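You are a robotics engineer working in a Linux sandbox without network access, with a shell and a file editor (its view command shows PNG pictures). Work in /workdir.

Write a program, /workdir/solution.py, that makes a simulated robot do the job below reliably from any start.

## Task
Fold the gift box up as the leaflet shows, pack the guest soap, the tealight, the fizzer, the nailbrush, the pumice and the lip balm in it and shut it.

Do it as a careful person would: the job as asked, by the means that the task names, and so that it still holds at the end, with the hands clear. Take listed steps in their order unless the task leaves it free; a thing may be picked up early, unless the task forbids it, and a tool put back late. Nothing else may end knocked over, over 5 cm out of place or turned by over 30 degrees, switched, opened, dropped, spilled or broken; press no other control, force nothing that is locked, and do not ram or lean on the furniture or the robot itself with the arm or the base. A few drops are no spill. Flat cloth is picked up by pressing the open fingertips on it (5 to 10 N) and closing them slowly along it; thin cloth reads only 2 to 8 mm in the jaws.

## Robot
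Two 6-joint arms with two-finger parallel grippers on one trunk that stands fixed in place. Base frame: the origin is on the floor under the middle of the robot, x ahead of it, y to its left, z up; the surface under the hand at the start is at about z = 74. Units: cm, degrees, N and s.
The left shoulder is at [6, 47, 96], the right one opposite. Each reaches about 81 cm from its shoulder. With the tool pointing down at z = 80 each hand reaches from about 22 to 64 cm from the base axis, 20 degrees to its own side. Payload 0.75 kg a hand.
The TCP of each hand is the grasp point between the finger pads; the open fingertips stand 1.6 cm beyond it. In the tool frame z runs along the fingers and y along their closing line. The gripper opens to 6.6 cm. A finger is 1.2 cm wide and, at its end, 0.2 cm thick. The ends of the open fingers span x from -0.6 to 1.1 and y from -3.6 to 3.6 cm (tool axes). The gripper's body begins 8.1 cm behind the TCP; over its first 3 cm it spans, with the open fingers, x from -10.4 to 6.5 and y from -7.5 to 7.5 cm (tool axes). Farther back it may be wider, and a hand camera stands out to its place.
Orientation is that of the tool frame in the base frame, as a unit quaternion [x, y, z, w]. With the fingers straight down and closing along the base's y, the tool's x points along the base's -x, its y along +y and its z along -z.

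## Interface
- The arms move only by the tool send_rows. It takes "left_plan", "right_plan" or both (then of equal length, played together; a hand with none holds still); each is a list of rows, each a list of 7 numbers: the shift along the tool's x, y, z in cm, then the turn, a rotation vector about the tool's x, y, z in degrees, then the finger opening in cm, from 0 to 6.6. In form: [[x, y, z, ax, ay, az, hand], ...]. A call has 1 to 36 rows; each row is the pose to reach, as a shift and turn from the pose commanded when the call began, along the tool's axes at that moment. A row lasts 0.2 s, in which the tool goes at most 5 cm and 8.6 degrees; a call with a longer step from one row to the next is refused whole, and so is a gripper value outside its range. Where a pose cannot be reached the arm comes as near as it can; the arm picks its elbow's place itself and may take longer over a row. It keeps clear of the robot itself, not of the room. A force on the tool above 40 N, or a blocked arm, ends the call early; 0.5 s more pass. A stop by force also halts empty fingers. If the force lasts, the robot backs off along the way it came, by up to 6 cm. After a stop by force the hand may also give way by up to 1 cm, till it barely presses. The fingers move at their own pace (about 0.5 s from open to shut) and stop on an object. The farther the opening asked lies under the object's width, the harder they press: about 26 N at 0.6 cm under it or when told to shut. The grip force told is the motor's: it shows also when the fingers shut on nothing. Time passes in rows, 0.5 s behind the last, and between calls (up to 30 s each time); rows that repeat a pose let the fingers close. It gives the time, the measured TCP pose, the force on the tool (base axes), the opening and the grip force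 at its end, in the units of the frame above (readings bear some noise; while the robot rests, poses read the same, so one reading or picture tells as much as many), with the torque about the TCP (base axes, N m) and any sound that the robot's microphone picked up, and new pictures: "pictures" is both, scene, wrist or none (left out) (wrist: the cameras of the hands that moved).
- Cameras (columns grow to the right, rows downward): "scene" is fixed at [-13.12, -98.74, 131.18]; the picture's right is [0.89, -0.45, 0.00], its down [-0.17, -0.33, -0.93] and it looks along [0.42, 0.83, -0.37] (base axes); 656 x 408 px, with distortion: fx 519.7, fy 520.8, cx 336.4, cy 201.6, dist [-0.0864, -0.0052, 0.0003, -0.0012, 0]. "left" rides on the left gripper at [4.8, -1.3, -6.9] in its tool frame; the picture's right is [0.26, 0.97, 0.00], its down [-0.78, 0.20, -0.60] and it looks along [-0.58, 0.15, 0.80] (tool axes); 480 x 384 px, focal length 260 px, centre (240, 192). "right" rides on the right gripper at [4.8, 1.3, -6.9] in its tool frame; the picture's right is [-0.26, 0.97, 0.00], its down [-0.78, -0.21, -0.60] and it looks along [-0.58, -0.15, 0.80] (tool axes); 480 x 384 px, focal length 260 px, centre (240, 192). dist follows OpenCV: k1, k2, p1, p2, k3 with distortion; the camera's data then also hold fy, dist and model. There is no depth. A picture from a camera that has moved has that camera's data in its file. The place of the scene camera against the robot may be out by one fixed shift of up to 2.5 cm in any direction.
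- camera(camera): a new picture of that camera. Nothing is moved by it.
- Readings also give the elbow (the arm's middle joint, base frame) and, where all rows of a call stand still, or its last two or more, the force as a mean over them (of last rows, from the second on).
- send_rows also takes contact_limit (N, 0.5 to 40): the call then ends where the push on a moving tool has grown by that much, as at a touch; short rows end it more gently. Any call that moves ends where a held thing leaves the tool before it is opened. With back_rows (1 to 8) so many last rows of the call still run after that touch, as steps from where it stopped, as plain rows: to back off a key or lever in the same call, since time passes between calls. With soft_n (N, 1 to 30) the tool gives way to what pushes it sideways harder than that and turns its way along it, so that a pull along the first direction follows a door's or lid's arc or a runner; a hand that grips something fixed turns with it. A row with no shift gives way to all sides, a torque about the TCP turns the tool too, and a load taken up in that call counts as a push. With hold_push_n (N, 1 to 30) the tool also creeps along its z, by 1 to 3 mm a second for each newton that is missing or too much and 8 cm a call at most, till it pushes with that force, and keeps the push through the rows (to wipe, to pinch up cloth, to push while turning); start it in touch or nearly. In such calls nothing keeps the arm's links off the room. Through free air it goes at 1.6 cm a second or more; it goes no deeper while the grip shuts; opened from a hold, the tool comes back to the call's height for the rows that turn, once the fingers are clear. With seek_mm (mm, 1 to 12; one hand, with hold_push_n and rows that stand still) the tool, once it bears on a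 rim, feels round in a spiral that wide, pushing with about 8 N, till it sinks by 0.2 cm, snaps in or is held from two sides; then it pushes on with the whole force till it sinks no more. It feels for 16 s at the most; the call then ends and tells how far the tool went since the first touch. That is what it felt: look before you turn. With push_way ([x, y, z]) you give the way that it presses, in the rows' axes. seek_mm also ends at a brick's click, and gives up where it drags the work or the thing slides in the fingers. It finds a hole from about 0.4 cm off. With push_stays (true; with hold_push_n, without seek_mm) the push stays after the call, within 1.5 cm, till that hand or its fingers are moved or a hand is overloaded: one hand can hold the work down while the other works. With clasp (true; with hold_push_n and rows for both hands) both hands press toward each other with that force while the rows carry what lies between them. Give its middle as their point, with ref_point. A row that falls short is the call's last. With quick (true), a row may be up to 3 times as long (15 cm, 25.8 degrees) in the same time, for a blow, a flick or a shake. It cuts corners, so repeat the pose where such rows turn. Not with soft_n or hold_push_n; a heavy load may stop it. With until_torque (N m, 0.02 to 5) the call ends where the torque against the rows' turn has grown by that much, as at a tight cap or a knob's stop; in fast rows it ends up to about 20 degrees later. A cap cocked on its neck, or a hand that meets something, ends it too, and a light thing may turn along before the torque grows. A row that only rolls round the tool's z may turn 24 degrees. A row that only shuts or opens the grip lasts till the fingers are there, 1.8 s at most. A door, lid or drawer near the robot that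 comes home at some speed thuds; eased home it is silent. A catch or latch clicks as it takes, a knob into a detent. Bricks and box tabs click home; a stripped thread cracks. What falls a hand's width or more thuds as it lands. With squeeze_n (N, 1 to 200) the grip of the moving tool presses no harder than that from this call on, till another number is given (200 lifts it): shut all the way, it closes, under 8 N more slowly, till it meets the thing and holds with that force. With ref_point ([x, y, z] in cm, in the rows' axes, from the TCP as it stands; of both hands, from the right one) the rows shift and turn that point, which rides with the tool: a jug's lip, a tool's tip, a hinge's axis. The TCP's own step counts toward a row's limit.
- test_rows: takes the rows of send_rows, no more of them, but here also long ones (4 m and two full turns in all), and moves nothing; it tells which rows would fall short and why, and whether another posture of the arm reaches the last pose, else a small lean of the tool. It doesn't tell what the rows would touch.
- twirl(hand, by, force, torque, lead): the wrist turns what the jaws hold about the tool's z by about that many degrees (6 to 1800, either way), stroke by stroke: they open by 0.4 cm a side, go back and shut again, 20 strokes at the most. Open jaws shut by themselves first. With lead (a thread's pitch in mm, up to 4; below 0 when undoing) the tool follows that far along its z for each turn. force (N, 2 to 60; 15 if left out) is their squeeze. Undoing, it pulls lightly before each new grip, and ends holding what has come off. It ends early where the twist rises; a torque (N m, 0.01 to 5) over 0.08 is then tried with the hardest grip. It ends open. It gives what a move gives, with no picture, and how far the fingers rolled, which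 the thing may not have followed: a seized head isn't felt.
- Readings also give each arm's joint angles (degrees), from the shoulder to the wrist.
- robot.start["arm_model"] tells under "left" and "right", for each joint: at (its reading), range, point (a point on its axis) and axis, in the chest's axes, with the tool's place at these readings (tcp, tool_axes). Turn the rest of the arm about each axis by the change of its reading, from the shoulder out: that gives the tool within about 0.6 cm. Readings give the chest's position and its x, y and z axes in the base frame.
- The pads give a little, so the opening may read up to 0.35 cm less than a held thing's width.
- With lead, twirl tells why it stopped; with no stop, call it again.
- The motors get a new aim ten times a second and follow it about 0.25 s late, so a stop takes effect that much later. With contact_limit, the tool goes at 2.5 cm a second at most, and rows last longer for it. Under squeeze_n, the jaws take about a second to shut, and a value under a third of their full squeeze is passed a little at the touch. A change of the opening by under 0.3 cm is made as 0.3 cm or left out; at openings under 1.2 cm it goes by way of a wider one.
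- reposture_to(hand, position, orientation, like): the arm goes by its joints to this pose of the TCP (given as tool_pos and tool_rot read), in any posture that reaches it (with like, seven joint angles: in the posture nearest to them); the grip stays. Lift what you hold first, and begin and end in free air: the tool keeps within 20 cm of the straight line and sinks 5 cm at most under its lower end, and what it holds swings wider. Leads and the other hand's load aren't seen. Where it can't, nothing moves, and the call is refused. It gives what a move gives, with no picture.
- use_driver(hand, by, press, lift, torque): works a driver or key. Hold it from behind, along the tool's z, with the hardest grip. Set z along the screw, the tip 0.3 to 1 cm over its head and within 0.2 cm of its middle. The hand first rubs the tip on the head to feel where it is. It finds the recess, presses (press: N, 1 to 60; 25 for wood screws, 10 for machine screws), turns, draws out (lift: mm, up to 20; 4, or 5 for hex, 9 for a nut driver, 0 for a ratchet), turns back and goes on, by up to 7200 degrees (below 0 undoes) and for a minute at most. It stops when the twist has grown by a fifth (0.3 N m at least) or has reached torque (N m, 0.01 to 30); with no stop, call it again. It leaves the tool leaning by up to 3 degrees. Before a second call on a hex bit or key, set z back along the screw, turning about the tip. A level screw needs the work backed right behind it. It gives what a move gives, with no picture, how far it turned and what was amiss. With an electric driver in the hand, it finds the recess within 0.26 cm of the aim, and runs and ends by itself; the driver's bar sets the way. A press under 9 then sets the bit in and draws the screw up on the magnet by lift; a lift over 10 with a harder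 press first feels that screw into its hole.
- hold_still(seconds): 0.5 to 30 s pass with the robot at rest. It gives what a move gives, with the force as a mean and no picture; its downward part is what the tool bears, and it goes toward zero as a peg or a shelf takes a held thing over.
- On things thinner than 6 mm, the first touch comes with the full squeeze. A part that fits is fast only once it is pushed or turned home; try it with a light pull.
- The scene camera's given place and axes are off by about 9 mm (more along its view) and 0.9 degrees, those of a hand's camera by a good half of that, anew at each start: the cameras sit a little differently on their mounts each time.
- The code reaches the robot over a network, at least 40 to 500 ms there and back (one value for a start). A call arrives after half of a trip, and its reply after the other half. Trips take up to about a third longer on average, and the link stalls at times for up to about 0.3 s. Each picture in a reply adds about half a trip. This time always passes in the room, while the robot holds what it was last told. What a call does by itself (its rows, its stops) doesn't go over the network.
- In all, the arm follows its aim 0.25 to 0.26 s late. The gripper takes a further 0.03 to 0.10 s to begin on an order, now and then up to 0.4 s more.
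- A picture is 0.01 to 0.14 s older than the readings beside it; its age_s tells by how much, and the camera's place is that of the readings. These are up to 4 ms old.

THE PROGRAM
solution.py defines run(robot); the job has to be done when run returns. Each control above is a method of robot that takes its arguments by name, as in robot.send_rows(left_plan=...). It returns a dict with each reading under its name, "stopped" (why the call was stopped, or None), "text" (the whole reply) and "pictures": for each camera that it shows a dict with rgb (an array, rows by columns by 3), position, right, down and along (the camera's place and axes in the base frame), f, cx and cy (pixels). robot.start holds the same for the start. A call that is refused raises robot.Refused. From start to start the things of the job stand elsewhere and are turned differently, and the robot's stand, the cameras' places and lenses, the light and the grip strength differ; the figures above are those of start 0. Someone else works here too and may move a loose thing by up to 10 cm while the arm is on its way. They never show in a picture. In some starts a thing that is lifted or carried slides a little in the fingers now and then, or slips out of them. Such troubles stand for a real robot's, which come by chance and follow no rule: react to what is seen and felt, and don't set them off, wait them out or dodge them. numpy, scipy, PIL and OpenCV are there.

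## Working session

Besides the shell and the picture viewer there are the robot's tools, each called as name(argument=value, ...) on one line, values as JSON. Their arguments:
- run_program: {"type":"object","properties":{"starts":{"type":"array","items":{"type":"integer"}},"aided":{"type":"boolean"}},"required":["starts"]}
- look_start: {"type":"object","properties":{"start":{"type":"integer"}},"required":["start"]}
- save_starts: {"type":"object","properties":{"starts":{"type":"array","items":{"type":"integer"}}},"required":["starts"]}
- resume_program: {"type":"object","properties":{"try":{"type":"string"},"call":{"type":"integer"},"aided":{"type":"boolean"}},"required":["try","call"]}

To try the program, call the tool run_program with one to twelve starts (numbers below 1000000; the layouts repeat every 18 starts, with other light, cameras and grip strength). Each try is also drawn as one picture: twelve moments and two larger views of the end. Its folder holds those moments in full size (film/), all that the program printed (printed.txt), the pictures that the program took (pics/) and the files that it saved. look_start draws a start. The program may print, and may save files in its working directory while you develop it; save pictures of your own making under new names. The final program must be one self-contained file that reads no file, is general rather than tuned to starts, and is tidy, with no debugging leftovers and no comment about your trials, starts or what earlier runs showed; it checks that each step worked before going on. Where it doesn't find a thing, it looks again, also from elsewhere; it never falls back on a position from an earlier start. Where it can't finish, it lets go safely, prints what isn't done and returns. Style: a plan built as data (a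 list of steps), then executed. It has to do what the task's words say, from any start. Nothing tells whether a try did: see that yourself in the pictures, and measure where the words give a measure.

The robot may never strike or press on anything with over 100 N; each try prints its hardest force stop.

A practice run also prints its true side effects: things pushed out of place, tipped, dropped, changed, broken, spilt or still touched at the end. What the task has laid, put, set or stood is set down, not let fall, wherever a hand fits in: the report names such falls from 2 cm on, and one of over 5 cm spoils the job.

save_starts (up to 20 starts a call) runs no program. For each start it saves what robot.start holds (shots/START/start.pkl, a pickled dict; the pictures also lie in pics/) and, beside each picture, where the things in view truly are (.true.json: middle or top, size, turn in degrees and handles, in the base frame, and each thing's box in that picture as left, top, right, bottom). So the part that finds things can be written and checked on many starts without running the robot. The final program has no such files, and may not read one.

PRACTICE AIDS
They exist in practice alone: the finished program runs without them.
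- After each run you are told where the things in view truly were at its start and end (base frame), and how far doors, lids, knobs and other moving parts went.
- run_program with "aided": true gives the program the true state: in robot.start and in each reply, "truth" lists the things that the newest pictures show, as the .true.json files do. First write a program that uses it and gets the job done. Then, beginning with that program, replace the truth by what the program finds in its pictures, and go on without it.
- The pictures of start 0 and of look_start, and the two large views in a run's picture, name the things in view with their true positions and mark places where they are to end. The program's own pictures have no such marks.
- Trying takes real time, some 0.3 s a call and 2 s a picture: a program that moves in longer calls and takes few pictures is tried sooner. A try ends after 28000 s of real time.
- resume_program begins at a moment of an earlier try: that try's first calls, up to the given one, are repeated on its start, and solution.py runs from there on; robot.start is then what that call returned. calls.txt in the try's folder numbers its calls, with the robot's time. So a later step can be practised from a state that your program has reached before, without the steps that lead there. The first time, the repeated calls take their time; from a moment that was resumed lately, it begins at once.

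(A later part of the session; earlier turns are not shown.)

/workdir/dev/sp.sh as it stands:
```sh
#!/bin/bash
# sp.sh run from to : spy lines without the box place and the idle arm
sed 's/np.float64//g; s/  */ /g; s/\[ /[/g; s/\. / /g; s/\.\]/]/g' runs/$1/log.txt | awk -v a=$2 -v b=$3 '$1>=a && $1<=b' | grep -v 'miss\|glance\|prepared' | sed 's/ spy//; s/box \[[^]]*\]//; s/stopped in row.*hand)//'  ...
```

View /workdir/runs/063_start57/film.png

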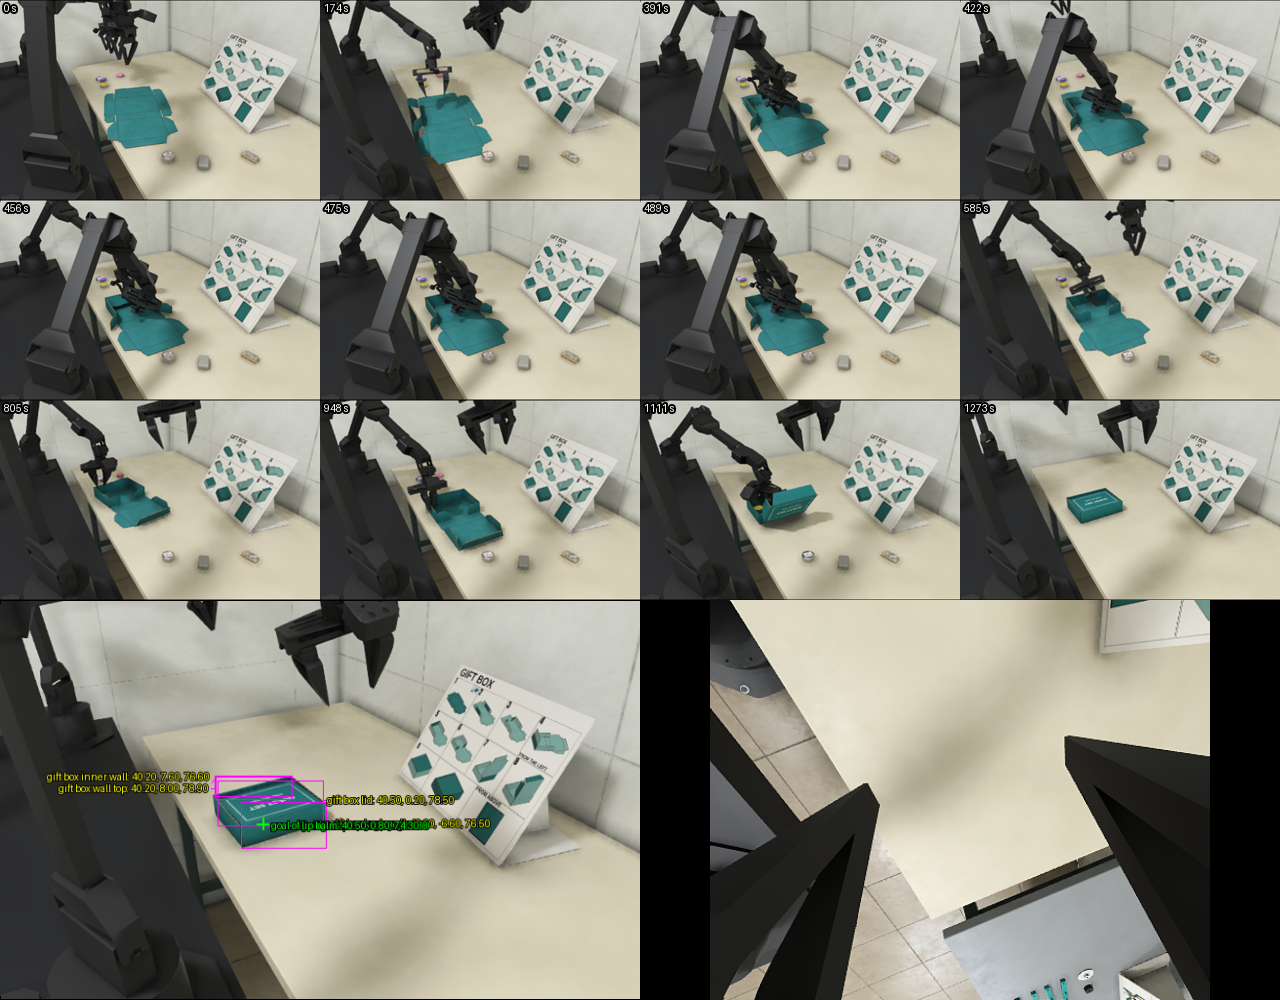

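```bash
cd /workdir && dev/sp.sh 063_start48 140 222 l | cut -c1-120 | grep -v "^[0-9]* *r \[[-0-9. ]* 3[0-9]\.[0-9]\]"
```

```text
140 FW=8 IW=0 WT=0  r [-0.1 -15.5 6.5] F[-2 -3 -5]
141  r [-4.4 -12.1 12.4] F[8 5 -4]
148  r [0.1 -18.8 6.6] F[2 2 4]
149 FW=74 IW=7 RFE=87 RS=83 WT=8  r [-0.2 -11.2 6.9] F[-7 -8 3]
150 FW=92 IW=12 LS=85 RFE=104 WT=21  r [-0.6 -7.6 6.5] F[-8 -12 4]
151 RFE=105 WT=41  r [-0.7 -6.7 5.7] F[-8 -10 6]
152 RFE=104 WT=55  r [-0.6 -6.5 5.1] F[-7 -9 6]
153 RFE=103 WT=60  r [-0.6 -6.3 4.9] F[-8 -7 7]
154 IW=30 RS=84 WT=58  r [-0.5 -6.2 4.4] F[-9 -9 10]
155 IW=33 WT=59  r [-0.4 -6 4.3] F[-10 -8 11]
156 FW=91 IW=55 RFE=101 RS=85 WT=48  r [-0.2 -5.6 4.4] F[-9 -12 15]
157 IW=58 LS=86 RFE=100  r [-0.1 -5.6 4.2] F[-3 -8 15]
158 !! : the held thing left the tool; the commanded pose is now the []
158 IW=65 LS=87 RFE=94 RS=87 WT=64  r [-0.3 -5.6 2.9] F[-2 -2 0]
159 IW=67 WT=65  r [-0.4 -5.6 2.6] F[-0 -5 8]
160 IW=68 WT=64  r [-0.4 -5.6 2.3] F[-7 -14 6]
161 !! : the held thing left the tool; the commanded pose is now the []
161 FW=86 IW=79 RFE=89 WT=56  r [-0.5 -6 1.1] F[-3 -3 -1]
162  r [-0.5 -5.9 1 ] F[-3 -10 -3]
163 !! : the held thing left the tool; the commanded pose is now the []
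163 FW=87 IW=87  r [-0.5 -6 0.6] F[-4 -3 1]
164 IW=91 WT=52  r [-0.5 -6 0.6] F[-5 -11 20]
165 IW=96 WT=48  r [-0.5 -6.1 0.6] F[8 7 3]
166 FW=89 IW=110 LS=88 RFE=90 RS=88 WT=46  r [-0.5 -6.5 0.6] F[7 8 -0]
167 IW=112 WT=45  r [-0.6 -6.5 0.5] F[8 8 -0]
168 IW=114 WT=43  r [-0.5 -6.5 0.5] F[4 9 -6]
169 FW=90 IW=124 WT=35  r [-0.6 -6.5 0.6] F[-9 -6 2]
170 FW=91 IW=121 WT=56  r [-0.4 -7.1 0.6] F[-12 -12 6]
170 ## Trying to roll the front wall over and lock it: TEST abort.
171 FW=52 IW=73 RFE=84 RS=86 WT=35  r [-0.6 -7.3 7.2] F[-0 -2 -6]
172  r [-0.6 -7.3 7.3] F[0 0 -5]
177  r [-3.4 -10.5 16.8] F[-11 -7 -1]
183  r [-0.2 -13.2 10.6] F[2 2 4]
184 FW=76 RFE=87 RS=85  r [0.1 -5.9 5 ] F[-9 -9 4]
185 FW=69 RFE=86 RS=84  r [-0 -6.8 5 ] F[-1 -2 -7]
186  r [0 -6.6 4.1] F[-8 -9 3]
187 FW=76 IW=92 RFE=88 RS=87 WT=27  r [0.2 -6.4 3.6] F[-8 -13 4]
188 FW=84 IW=97 RFE=89 WT=30  r [0.3 -6 2.9] F[-8 -15 3]
189 FW=86 IW=96 WT=31  r [0.2 -5.8 2.7] F[-8 -15 4]
190 !! : the held thing left the tool; the commanded pose is now the []
190 FW=85 IW=97 WT=36  r [-0 -6 1] F[-3 -4 -0]
191 FW=84 IW=96  r [-0.1 -6.1 1.1] F[-1 -7 -6]
192 !! : the held thing left the tool; the commanded pose is now the []
192 FW=86 IW=101 RS=88 WT=38  r [-0 -6.1 0.6] F[-4 -4 2]
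193  r [-0.1 -6.2 0.6] F[-8 -14 19]
194 IW=105 WT=35  r [-0.1 -6.2 0.6] F[9 8 1]
195 IW=107 WT=33  r [-0 -6.2 0.6] F[11 13 -4]
196 IW=108 WT=32  r [-0.1 -6.1 0.6] F[13 14 -5]
197 IW=109 LS=89 RS=89  r [-0 -6.1 0.5] F[7 13 -8]
198 FW=89 IW=119 RFE=90 WT=39  r [-0.1 -6.5 0.6] F[-11 -7 5]
199 FW=91 IW=123 LS=90 WT=51  r [0 -7 0.6] F[-12 -12 6]
200 FW=90 IW=120 WT=49  r [0 -6.9 1.5] F[0 -1 -8]
201 FW=91 IW=121 WT=58  r [0.1 -7.2 1.5] F[9 7 -2]
202 IW=120 WT=60  r [0 -7.3 1.5] F[3 0 13]
203 IW=119  r [0.2 -7.2 1.2] F[2 0 14]
204 WT=61  r [0.1 -7.2 0.6] F[4 2 14]
205  r [-0 -7.2 0.6] F[5 4 -4]
206 FW=90 IW=117 WT=51  r [-0.2 -6.9 1.6] F[2 2 -7]
207 FW=91 IW=121 WT=59  r [-0.1 -7.3 1.6] F[6 3 -8]
208 IW=120 WT=60  r [-0.1 -7.3 1.6] F[4 1 15]
209 IW=119  r [-0.1 -7.2 1.6] F[2 -1 21]
210 WT=61  r [-0.1 -7.3 1.5] F[1 -1 26]
211  r [-0.1 -7.2 1.5] F[-6 -7 -2]
212 FW=90 IW=117 WT=53  r [-0.1 -6.9 1.6] F[3 3 -9]
213 FW=91 IW=121 WT=59  r [-0.2 -7.2 1.6] F[-4 -5 -4]
214 IW=120 WT=60  r [-0.1 -7.2 1.6] F[-4 -6 14]
215 IW=119  r [-0.1 -7.2 1.6] F[-1 -3 19]
216 WT=61  r [-0.1 -7.3 1.3] F[-3 -5 21]
217  r [-0.2 -7.2 1.3] F[-3 -6 0]
218 FW=88 IW=108 WT=50  r [-0.1 -6.5 1.6] F[4 5 0]
219 FW=52 IW=75 RFE=84 RS=86 WT=35  r [-0.4 -6.7 7.7] F[-1 -1 -6]
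219 ## Trying to roll the front wall over and lock it: the tabs do not click in.
220  r [-0.6 -6.7 14.3] F[-0 -1 -6]
221  r [-0.6 -6.5 14.5] F[1 -0 -4]
```

```bash
cd /workdir && ls && wc -l src/*.py && cat exp/sq.py && ls runs 2>/dev/null | tail -5
```

```text
dev
exp
pics
runs
shots
solution.py
src
src_055
src_056
src_061
src_062
src_063
src_old
start0
v
    98 src/a_geom.py
   135 src/b_arm.py
   125 src/c_hands.py
   165 src/d_box.py
   153 src/e_view.py
   163 src/f_track.py
   159 src/g_survey.py
   180 src/g_table.py
   105 src/h_stroke.py
   279 src/i_folds.py
   365 src/j_work.py
   549 src/k_steps.py
    68 src/l_plan.py
  2544 total
SPY=(4,)
_turn=turn_in
def turn_in(b,ear,station):
    _turn(b,ear,station)
    side=PANELS[ear].parent; arm=b.hands.other(b.holder[0]); T=rot_z(b.box.place[2])@b.turned
    for force in (8,14):
        if b.box.angles[side]>=87: break
        st=sweeping(b.box,ear,155); t=st.touches; st=st._replace(touches=[t[-1],t[-2],t[-3]._replace(force=force*unit(t[-3].force)),t[-2],t[-1]])
        b.enter(arm,st,T); b.run(arm,st,T,st.touches[1:3],4,2,pictures='both'); note('SQ',force,REC.news(),REC.where())
        b.run(arm,st,T,st.touches[3:],4); b.expect({side:b.box.angles[side]+2},6); b.look(side); note('SQ after',REC.fresh.get(side,{}).get('now'))
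_click=click_front; ABORT=[1]
def click_front(b,w):
    if ABORT and not b.hands.clicks and FIRST[1]>-0.5 and cos(FIRST[2])>0: ABORT.pop(); raise Failed('TEST abort')
    _click(b,w)
063_start50
063_start52
063_start57
063_start58
063_start61
```

```bash
cd /workdir && cat src/k_steps.py
```

```text
# ---------------------------------------------------------------- the steps

def chart_table(bench):
    """Calibrate on the flat box, then find the table's edge, the leaflet and the things to pack."""
    place, views = survey(bench.hands)
    bench.box = Box(place)
    for arm in bench.hands.arms:
        bench.park(arm)
    for arm in bench.hands.arms:
        views += bench.scout(arm, table_side(arm, 24), 3, (36, 44, 52))
        bench.park(arm)
    chart = Chart(views, 0, bench.edge)
    bench.edge = min(chart.near_edge(), place[0] - 8)
    bench.leaflet = chart.leaflet(bench.edge)
    bench.wares = find_wares(views, WARES, bench.edge, bench.blocks())
    for name in WARES:
        if name not in bench.wares:
            search(bench, name)


def table_side(arm, edge):
    return np.array([(x, -arm.sign * y, TABLE) for x in np.arange(edge, 77, 4) for y in range(10, 55, 4)])


def side_of(panel):
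    return 1 if panel.startswith("right") else -1 if panel.startswith("left") else 0


def overhang(bench, box, panel, along):
    """Whether a flat panel's edge hangs over that of the table; None where the two are too close to tell."""
    ends = [box.on(panel, PANELS[panel].length + away, along)[0] - bench.edge for away in (0, 1.3)]
    return True if max(ends) < -1.2 else False if min(ends) > 1 else None


def pry(bench, arm, turn_of_hand, panel, along, hinge, push):
    """Lift a flat panel by its edge till its crease keeps it off the table."""
    slips = 0
    for aside in (0, 0, 0.7, -0.7, 0):
        hanging = bool(overhang(bench, bench.box, panel, along))
        stroke = prying(bench.box, panel, along + aside, hinge, push + 2 * min(slips, 2), hanging)
        touches = stroke.touches
        for _ in range(3):
            bench.run(arm, stroke, turn_of_hand, touches[1:3])
            high = 0 if hanging else bench.miss(arm, stroke, touches[2])[2]
            bench.depth[arm] += np.clip(high, -0.8, 0.8)
            if abs(high) < 0.25:
                break
        bench.run(arm, stroke, turn_of_hand, touches[3:7])
        at_edge = bench.miss(arm, stroke, touches[6])
        if at_edge @ stroke.facing > 1.1 and at_edge[2] > 0.15:
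            above = touches[1]._replace(point=touches[1].point + (1.3 + at_edge @ stroke.facing) * stroke.facing)
            bench.run(arm, stroke, turn_of_hand, [above, touches[0]], 8)
            bench.look()
            bench.enter(arm, stroke, turn_of_hand)
            continue
        bench.run(arm, stroke, turn_of_hand, touches[7:13], 1.2)
        drift = bench.miss(arm, stroke, touches[12]) - at_edge
        slipped = drift @ stroke.facing > 1.5 or drift[2] > 0.62
        slips += slipped
        bench.run(arm, stroke, turn_of_hand, touches[13:] + touches[:1], 8, 2, pictures="wrist")
        bench.expect({hinge: bench.box.angles[hinge] + (0 if slipped else 9)}, 8)
        if slipped and bench.glance(arm) and bench.box.angles[hinge] < 3:
            continue
        bench.look(hinge)
        if lifted(bench.box, panel):
            return
        bench.enter(arm, stroke, turn_of_hand)
    raise Failed("the %s stays flat" % hinge)


def lifted(box, panel):
    return box.on(panel, PANELS[panel].length, 0, -CARD / 2)[2] > TABLE + 0.5


class Fold(NamedTuple):
    """Where along its edge and how far in a panel is taken, where the card may be held down meanwhile,
    how far the panel is bent over, and the angle that it has to keep."""
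    along: float
    under: float
    holds: tuple
    bend: float
    least: float


def fold_up(bench, panel, fold, station):
    """Pry a panel up and bend it so far over that it springs back to the angle that it has to keep."""
    along, under, holds, bend, least = fold
    if bench.box.angles[panel] >= least:
        return
    if bench.box.angles[panel] > 60:
        bend = min(bend + 10, 172)

    def make(box):
        stroke = bending(box.bent({panel: max(box.angles[panel], 12)}), panel, along, under, bend)
        if not lifted(box, panel):
            hanging = overhang(bench, box, panel, along)
            first = prying(box, panel, along, panel, 10, hanging)
            stroke = None if hanging is None else first._replace(touches=first.touches + stroke.touches)
        return stroke, [holding(box, -side_of(panel) * x, y, 23) for x, y in holds]

    arm, turn_of_hand = bench.prepare(make, station)
    if not lifted(bench.box, panel):
        pry(bench, arm, turn_of_hand, panel, along, panel, 10)
    for _ in range(3):
        stroke = bending(bench.box, panel, along, under, bend)
        bench.enter(arm, stroke, turn_of_hand)
        bench.expect({panel: 0.6 * (bend - 13)}, 90)
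        bench.run(arm, stroke, turn_of_hand, stroke.touches[1:-10])
        bench.expect({ear: -20 for ear in family(panel)[1:]}, 45)
        bench.drive(arm, stroke, turn_of_hand, stroke.touches[-10:-5])
        bench.run(arm, stroke, turn_of_hand, stroke.touches[-5:])
        bench.look(panel)
        if bench.box.angles[panel] >= least:
            break
        if bench.box.angles[panel] < 28:
            bench.expect({panel: 0}, 2)
            raise Failed("the finger did not get under the %s" % panel)
        if bench.box.angles[panel] > least - 25:
            bend = min(bend + (least + 4 - bench.box.angles[panel]) / 0.6, 172)
    if bench.box.angles[panel] < least - 4:
        raise Failed("the %s springs back too far" % panel)


def turn_in(bench, ear, station):
    """Sweep an ear in so far that it springs back to about square."""
    end = np.sign(PANELS[ear].crease[1])
    side, bend = PANELS[ear].parent, 155
    if bench.doubts[ear] > 5:
        bench.look(ear)
    if bench.box.angles[ear] >= 78:
        return
    arm, turn_of_hand = bench.prepare(lambda box: (sweeping(box, ear, bend), [
        holding(box, -side_of(ear) * x, -end * y, 15) for x, y in ((2, 2), (4, 3.5), (0, 4))]), station)
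    for _ in range(3):
        stroke = sweeping(bench.box, ear, bend)
        bench.enter(arm, stroke, turn_of_hand)
        bench.expect({ear: 50}, 100)
        bench.expect({side: bench.box.angles[side]}, 6)
        bench.run(arm, stroke, turn_of_hand, stroke.touches[1:10], 8, 3)
        bench.run(arm, stroke, turn_of_hand, stroke.touches[10:], 7)
        bench.expect({ear: 88}, 100)
        bench.look(ear)
        if bench.box.angles[ear] >= 78:
            return
        bend = min(bend + 8, 170)
    raise Failed("the %s springs back too far" % ear)


def front_shut(box):
    return box.angles["front wall"] > 82 and box.angles["wall top"] + box.angles["inner wall"] > 168


def work_wall(bench, worker, touches, speed=3, rest=1, **options):
    """Play touches at the front wall. It comes and goes between the fingers, which the robot takes for a lost thing."""
    for _ in range(3):
        try:
            return bench.run(*worker, touches, speed, rest, **options)
        except Failed as trouble:
            if "left the tool" not in str(trouble):
                raise
            touches = touches[-1:]


def roll_over(bench, worker):
    """Raise the front wall and turn its inner half down; where that catches on the ears, ease off and come again."""
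    arm, stroke, _ = worker
    work_wall(bench, worker, stroke.touches[1:7])
    for touch in stroke.touches[7:-9]:
        work_wall(bench, worker, [touch])
    for ease in (0, 7, 14, 3):
        for touch in rolling(stroke.touches[0].box, ease).touches[-9:-5]:
            for part in bench.steps_to(*worker, touch):
                work_wall(bench, worker, [part])
        if bench.miss(arm, stroke, touch)[2] < 1:
            for touch in stroke.touches[-5:]:
                work_wall(bench, worker, [touch])
            return
    raise Failed("the inner wall catches on the ears")


def pinch_front(bench, worker):
    """Pinch the doubled wall shut. Where its tabs jam on the base, a rock of the hand lifts them over it."""
    arm, box = worker[0], bench.box
    work_wall(bench, worker, [astride(box, 0.4, 0.01)], rest=3)
    for push in (4, 4, 8, 8, 12, 12, 14):
        if arm.gap > 1.3:
            work_wall(bench, worker, [astride(box, 0.8, 0.01, -4, push, tilt) for tilt in (-7, 0, 7, 14, 7)]
                      + [astride(box, 0.8, 0.01, 0, 2)], rest=2)
    if arm.gap > 1.3:
        raise Failed("the tabs jam on the base")


def click_front(bench, worker):
    """Press the doubled wall down, held in the fingers or else from above, till both tabs click."""
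    arm, box, hands = worker[0], bench.box, bench.hands
    for squeeze in (12, 20, 200):
        if hands.clicks < 2:
            work_wall(bench, worker, [astride(box, max(arm.pose()[0][2] - TABLE, 0.8), 1.6), astride(box, 2.2, 1.6)], 5, 2)
            work_wall(bench, worker, [astride(box, 2.2, 0.01)], rest=5, squeeze_n=squeeze)
            for down in (8, 14, 20):
                if hands.clicks < 2:
                    work_wall(bench, worker, [astride(box, 2, 0.01, down)], rest=2)
            work_wall(bench, worker, [astride(box, 1.6, 0.01)], 5, 0)
    work_wall(bench, worker, [astride(box, 1.6, 2.4)], 5, 2, squeeze_n=200)
    work_wall(bench, worker, [astride(box, 4, 4), astride(box, 8, WIDE_OPEN)], 5)
    if hands.clicks == 1:
        work_wall(bench, worker, [on_front(box, 3), on_front(box, 2)], 5, 3)
        work_wall(bench, worker, [on_front(box, 0, 8), on_front(box, 0, 16)], rest=2)
        work_wall(bench, worker, [on_front(box, 5)], 6)
    if not hands.clicks:
        raise Failed("the tabs do not click in")


def lock_front(bench, station):
    """Raise the front wall, roll its inner half over the ears and click its tabs into the base."""
    if not front_shut(bench.box):
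        bench.hands.clicks = 0
    if bench.hands.clicks:
        return
    if bench.box.angles["front wall"] < 30 and not lifted(bench.box, "inner wall"):
        arm, turn_of_hand = bench.prepare(lambda box: (prying(box, "inner wall", 0, "front wall", 8, False),
                                                       [holding(box, 0, y, 20) for y in (4, 6)]), station)
        pry(bench, arm, turn_of_hand, "inner wall", 0, "front wall", 8)
    arm, turn_of_hand = bench.prepare(lambda box: (rolling(box), [holding(box, 0, y, 22) for y in (1, 3, 5)]), station)
    worker = arm, rolling(bench.box), turn_of_hand
    bench.expect(rolled(50, 70), 90)
    try:
        roll_over(bench, worker)
        bench.turned = None
        pinch_front(bench, worker)
        click_front(bench, worker)
    finally:
        if bench.hands.clicks:
            bench.expect(rolled(89, 179), 1)
    bench.look("front wall")
    if not front_shut(bench.box):
        raise Failed("the front wall is not locked")


def with_base_holds(stroke):
    """A stroke on the lid and holds on the base that are out of the lid's way."""
    states = sorted((touch.box for touch in stroke.touches), key=lid_slope)[-3:]
    return stroke, [holding(stroke.touches[0].box, 0, y, 18, states) for y in (-2, 0)] + [
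        steadying(stroke.touches[0].box, 0, 18, states)]


def lid_slope(box):
    return box.angles["back wall"] + box.angles["lid"]


def raise_back(bench, wing, station):
    """Swing the lid up by a wing to start the back wall's crease, then push the back wall upright."""
    if lid_slope(bench.box) < 14:
        arm, turn_of_hand = bench.prepare(lambda box: with_base_holds(hoisting(box, wing)), station)
        stroke = hoisting(bench.box, wing)
        bench.expect({"back wall": 22}, 30)
        bench.expect({"lid": 0}, 2)
        for first, last, rest in ((1, 2, 1), (2, 3, 4), (3, 9, 1), (9, 11, 0), (11, 12, 3), (12, 13, 0)):
            bench.run(arm, stroke, turn_of_hand, stroke.touches[first:last], rest=rest)
        bench.look("back wall", "lid")
        if lid_slope(bench.box) < 14:
            raise Failed("the back wall stays flat")
    if lid_slope(bench.box) < 35:
        arm, turn_of_hand = bench.prepare(lambda box: with_base_holds(raising(box)), station)
        stroke = raising(bench.box)
        bench.expect({"back wall": 40}, 25)
        bench.expect({"lid": 5, "flap": bench.box.angles["flap"]}, 4)
        bench.run(arm, stroke, turn_of_hand, stroke.touches[1:-4])
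        bench.run(arm, stroke, turn_of_hand, stroke.touches[-4:], 8)
        bench.look("back wall", "lid")
        if lid_slope(bench.box) < 35:
            raise Failed("the back wall sinks back")


TUCKED, LEVEL = 166, 178


def shutting_strokes(box):
    last = lowering(box)[-1].box
    return shutting(box), [steadying(box, 0, 18, [last.bent({"lid": last.angles["lid"] + more}) for more in (0, 4, 8)])]


def lid_under(bench, arm):
    """The lid's angle as the fingertip that presses on it tells."""
    _, y, z = (arm.pose()[0] - bench.box.point(0, 7.3, 4.84)) @ rot_z(bench.box.place[2])
    return 94.6 - heading((-y, z))


def tuck_flap(bench, station):
    """Push the lid over and lead its flap in behind the front wall."""
    if bench.box.angles["lid"] > 25:
        bench.expect({"flap": 60}, 70)
        bench.look("flap")
    arm, turn_of_hand = bench.prepare(shutting_strokes, station)
    box = bench.box.bent({"flap": min(bench.box.angles["flap"], 80)})
    pusher, tucker = (arm, shutting(box), turn_of_hand), bench.holder
    other, hold, _ = tucker
    bench.expect({"back wall": 60, "lid": 50}, 90)
    bench.run(*pusher, lowering(box)[1:], 4)
    other.steady, bench.holder = False, None
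    clear = Touch(box.point(0, -11, 8.5), box)
    bench.run(*tucker, [hold.touches[-3], clear], 6)
    bench.run(*pusher, [pressing(box, np.clip(122 - box.angles["flap"], 55, 62), 3.5)], 3)
    box = box.bent({"lid": lid_under(bench, arm)})
    if box.angles["lid"] > 68:
        raise Failed("the lid has gone down too early")
    bench.run(*tucker, [on_flap(box, box.angles["lid"], box.angles["flap"], away) for away in (2.5, 1)], 4)
    pairs = tucking(box, 112)
    bench.run_both((pusher, tucker), pairs[:5])
    bench.run_both((pusher, tucker), pairs[5:])
    bench.run_both((pusher, tucker), leaving(box))
    bench.run(*tucker, [clear], 8, 0)
    if lid_under(bench, arm) < 79:
        raise Failed("the flap does not go in")
    pat_lid(bench, *pusher)


def pat_lid(bench, arm, stroke, turn_of_hand):
    """Press the lid home, lift the hand off and see how the lid stays."""
    touches = patting(bench.box).touches
    bench.run(arm, stroke, turn_of_hand, touches[2:3], 3, 2)
    bench.run(arm, stroke, turn_of_hand, touches[3:], 3)
    bench.expect({"back wall": 88, "lid": 93}, 90)
    bench.expect({"flap": 86}, 2)
    bench.park(bench.hands.other(arm))
    bench.look("lid")


def shut_lid(bench, station):
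    """Tuck the lid's flap in, and press the lid till it lies level."""
    if lid_slope(bench.box) < TUCKED:
        tuck_flap(bench, station)
    for _ in range(2):
        if TUCKED <= lid_slope(bench.box) < LEVEL:
            stroke = patting(bench.box)
            arm, (turns, _) = max(((arm, rank(arm, stroke, bench.things())) for arm in bench.hands.arms),
                                  key=lambda option: option[1][1].max(initial=0))
            if not len(turns):
                raise Failed("no hand reaches the lid")
            bench.enter(arm, stroke, turns[0])
            pat_lid(bench, arm, stroke, turns[0])
    if lid_slope(bench.box) < LEVEL:
        raise Failed("the lid does not stay shut")


# ---------------------------------------------------------------- packing

GRIP = 10


def inside(box, place):
    return bool(np.all(np.abs((place - box.place)[:2] @ rot_z(box.place[2])[:2, :2]) < (9, 7.4)))


def contents(bench, box):
    return [WARES[name].block(slot_place(box, slot)) for name, slot in bench.packed.items()]


def sight_ware(bench, views, name, reach=3):
    """Note where views show a thing, and any other that is not packed yet. Says whether they show it.
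    Within a reach of where it last lay its shape is enough, for it may have turned over."""
    names = [other for other in WARES if other not in bench.packed]
    found = find_wares(views, names, bench.edge, bench.box.blocks() + [bench.leaflet])
    if name not in found:
        found |= find_inside(views[-1], name, bench.box, contents(bench, bench.box))
    if name not in found:
        likes = find_wares(views, [name], bench.edge, bench.box.blocks() + bench.things(name), 0.2)
        found |= {name: place for place in likes.values() if np.hypot(*(place - bench.wares.get(name, 0))[:2]) < reach}
    bench.wares |= {other: place for other, place in found.items() if other == name or other not in bench.wares
                    or np.hypot(*(place - bench.wares[other])[:2]) < 12}
    return name in found


def search(bench, name):
    """Look for a thing round where it last lay, then all over the table. Says whether it was found."""
    areas = [(arm, table_side(arm, bench.edge + 2), 4, (30, 38, 46)) for arm in bench.hands.arms]
    if name in bench.wares:
        last = vec(*bench.wares[name][:2], TABLE)
        areas.sort(key=lambda area: area[0].sign * last[1])
        areas[:0] = [(areas[0][0], middle + vec(*product((-8, 0, 8), (-8, 0, 8), (0,))), 2, (28, 35, 42))
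                     for middle in (last, bench.box.point(0, 0))]
    views = []
    for arm, *area in areas:
        bench.park(bench.hands.other(arm))
        for view in bench.scout(arm, *area):
            views.append(view)
            if sight_ware(bench, [view], name):
                return True
    return bool(views) and sight_ware(bench, views, name, np.inf)


def slot_place(box, slot):
    return vec(*box.point(*slot[:2])[:2], box.place[2] + slot[2])


def lean_of(turns):
    """How far hands lean about their closing line, toward their camera's side or away from it."""
    return np.round(np.degrees(np.arcsin(turns[..., 2, 0])))


class Haul(NamedTuple):
    """A thing's way to a target in the box or on the table; the fingers close across it, or askew by an angle."""
    name: str
    target: tuple
    boxed: bool
    skew: float = 0

    @property
    def width(self):
        return WARES[self.name].size[1 if abs(self.skew) < 45 else 0]

    def held_by(self, arm):
        return -0.6 < arm.gap - self.width < 0.6 + abs(self.skew) / 30

    def stroke(self, box, place, play):
        yaws = range(0, 360, 15) if WARES[self.name].round else (0, 180)
        turns = ramps(rot_z(place[2] + self.skew)[:, 1], (0,), yaws, range(0, 46, 9))
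        return handling(box, vec(*place[:2], TABLE + CARD * inside(box, place)), turns,
                        min(self.width + play + abs(self.skew) / 25, WIDE_OPEN))

    def taking(self, box, place):
        return self.stroke(box, place, 1.2 if inside(box, place) else 2.4)

    def putting(self, box):
        return self.stroke(box, slot_place(box, self.target) if self.boxed else vec(*self.target), 0.5)


def share_haul(bench, box, haul):
    """The best worth, arm and turns of its hand for a haul; the hand leans alike at both ends."""
    best = 0.0, None, None, None
    things = bench.things(haul.name) + contents(bench, box)
    for arm in bench.hands.arms:
        takes, taking = rank(arm, haul.taking(box, bench.wares[haul.name]), things)
        if len(takes):
            puts, putting = rank(arm, haul.putting(box), things)
            worth = (0.8 * np.minimum(taking[:, None], putting) + 0.1 * (taking[:, None] + putting)
                     - 0.002 * np.abs(lean_of(puts))) * (lean_of(takes)[:, None] == lean_of(puts))
            if worth.size and worth.max() > best[0]:
                i, k = np.unravel_index(worth.argmax(), worth.shape)
                best = worth.max(), arm, takes[i], puts[k]
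    return best


def take_ware(bench, haul):
    """Grip a thing where it lies. Gives the arm, its stroke and its hand's turns for both ends of the haul."""
    name = haul.name
    for _ in range(4):
        _, arm, take, put = share_haul(bench, bench.box, haul)
        if arm is None:
            raise Failed("no way is found to move the %s" % name)
        planned = bench.wares[name]
        bench.park(bench.hands.other(arm))
        bench.enter(arm, haul.taking(bench.box, planned), take, picture=True)
        if not sight_ware(bench, [bench.hands.view(arm)], name) and not search(bench, name):
            raise Failed("the %s is not found" % name)
        twist = wrap(2 * (bench.wares[name] - planned)[2]) / 2
        if np.hypot(*(bench.wares[name] - planned)[:2]) < 1.5 and abs(twist) < 15:
            break
    else:
        raise Failed("the %s does not lie still" % name)
    stroke, take = haul.taking(bench.box, bench.wares[name]), rot_z(twist) @ take
    _, near, down = stroke.touches
    bench.enter(arm, stroke, take)
    bench.run(arm, stroke, take, [near, down], 7, 2)
    bench.run(arm, stroke, take, [down._replace(opening=0.01)], rest=7, squeeze_n=GRIP)
    if not haul.held_by(arm):
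        raise Failed("the %s is not in the fingers" % name)
    return arm, stroke, take, put


def bring(bench, arm, stroke, turn_of_hand, **options):
    bench.travel(arm, arm.reach(*stroke.pose(stroke.touches[0], turn_of_hand))[0], 0.01, 1.5, **options)


def lay_ware(bench, haul, arm, stroke, turn_of_hand):
    """Set the held thing down from above, and lift the hand off it."""
    above, near, down = stroke.touches
    bench.run(arm, stroke, turn_of_hand, [touch._replace(opening=0.01)
                                          for touch in (above, near, down._replace(force=-1.5 * UP))], 6, 2)
    if not haul.held_by(arm):
        raise Failed("the %s has slipped out" % haul.name)
    bench.run(arm, stroke, turn_of_hand, [down], rest=3)
    bench.run(arm, stroke, turn_of_hand, [near, above], 8, 0, squeeze_n=200)
    bench.run(arm, stroke, turn_of_hand, [above._replace(opening=WIDE_OPEN)], rest=3, pictures="wrist")


def carry_ware(bench, haul):
    """Take a thing to its target, or after a trouble back to where it lay. Gives the arm, which is left above it."""
    arm, stroke, take, put = take_ware(bench, haul)
    planned = bench.box.place
    try:
        bench.run(arm, stroke, take, [stroke.touches[0]._replace(opening=0.01)], 10, 0)
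        bring(bench, arm, haul.putting(bench.box), put, picture=haul.boxed)
        if haul.boxed and not bench.glance(arm):
            bench.look(busy=arm)
            bench.park(bench.hands.other(arm))
        bench.check_place(planned)
        lay_ware(bench, haul, arm, haul.putting(bench.box), put)
    except (Failed, bench.hands.robot.Refused):
        if haul.held_by(arm):
            tip, rot = arm.pose()
            bench.hands.move(arm, [(np.maximum(tip, (-np.inf, -np.inf, TABLE + 8.5)), rot)])
            bring(bench, arm, stroke, take)
            lay_ware(bench, haul, arm, stroke, take)
        else:
            bench.wares[haul.name] = vec(*arm.pose()[0][:2], 0)
        raise
    return arm


def fetch(bench, name):
    """Move a thing that the hand reaches only at a slant to a free spot nearer to its arm."""
    place = bench.wares[name]
    spots = np.array(list(product(np.arange(bench.edge + 7, 54, 2), np.sign(place[1]) * np.arange(20, 50, 2), (TABLE,))))
    spots = spots[distance(spots, bench.box.blocks() + bench.things(name)) > 7]
    spots = spots[np.argsort(np.hypot(spots[:, 0] - 44, np.abs(spots[:, 1]) - 38))[:12:4]]
    hauls = [Haul(name, (*spot[:2], angle), False, skew) for spot in spots for angle, skew in (
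        [(0, 0)] if WARES[name].round else product((0, 45, -45, 90), (0, 15, -15, 30, -30, 90, 78, 102)))]
    if not hauls:
        raise Failed("there is no free spot for the %s" % name)
    haul = max(hauls, key=lambda h: share_haul(bench, bench.box, h)[0] / (1 + abs(h.skew) / 60))
    carry_ware(bench, haul)
    bench.wares[name] = vec(*haul.target)


def pack(bench, name, slot):
    """Lay a thing in its place in the box."""
    haul = Haul(name, slot, True)
    if name not in bench.wares and not search(bench, name):
        raise Failed("the %s is not found" % name)
    place = bench.wares[name]
    if not inside(bench.box, place):
        stroke = haul.taking(Box((-100, 0, 0)), place)
        upright = stroke._replace(turns=stroke.turns[np.abs(lean_of(stroke.turns)) < 20])
        if max(rank(arm, upright, bench.things(name))[1].max(initial=0) for arm in bench.hands.arms) < 0.2:
            fetch(bench, name)
        lid_side = bench.wares[name][1] * bench.box.way(0, 1)[1] > 0
        bench.settle(lambda box: share_haul(bench, box, haul)[0], (37, -7 if lid_side else 7, 180))
    if inside(bench.box, place) and not share_haul(bench, bench.box, haul)[0]:
        slot = wrap(place - bench.box.place) @ rot_z(bench.box.place[2])
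    else:
        arm = carry_ware(bench, haul)
        bench.glance(arm)
        if covered(bench.hands.view(arm), bench.box.point(*slot[:2], CARD + 1.6)) < -0.5:
            raise Failed("the %s is not in its place" % name)
    del bench.wares[name]
    bench.packed[name] = slot
```

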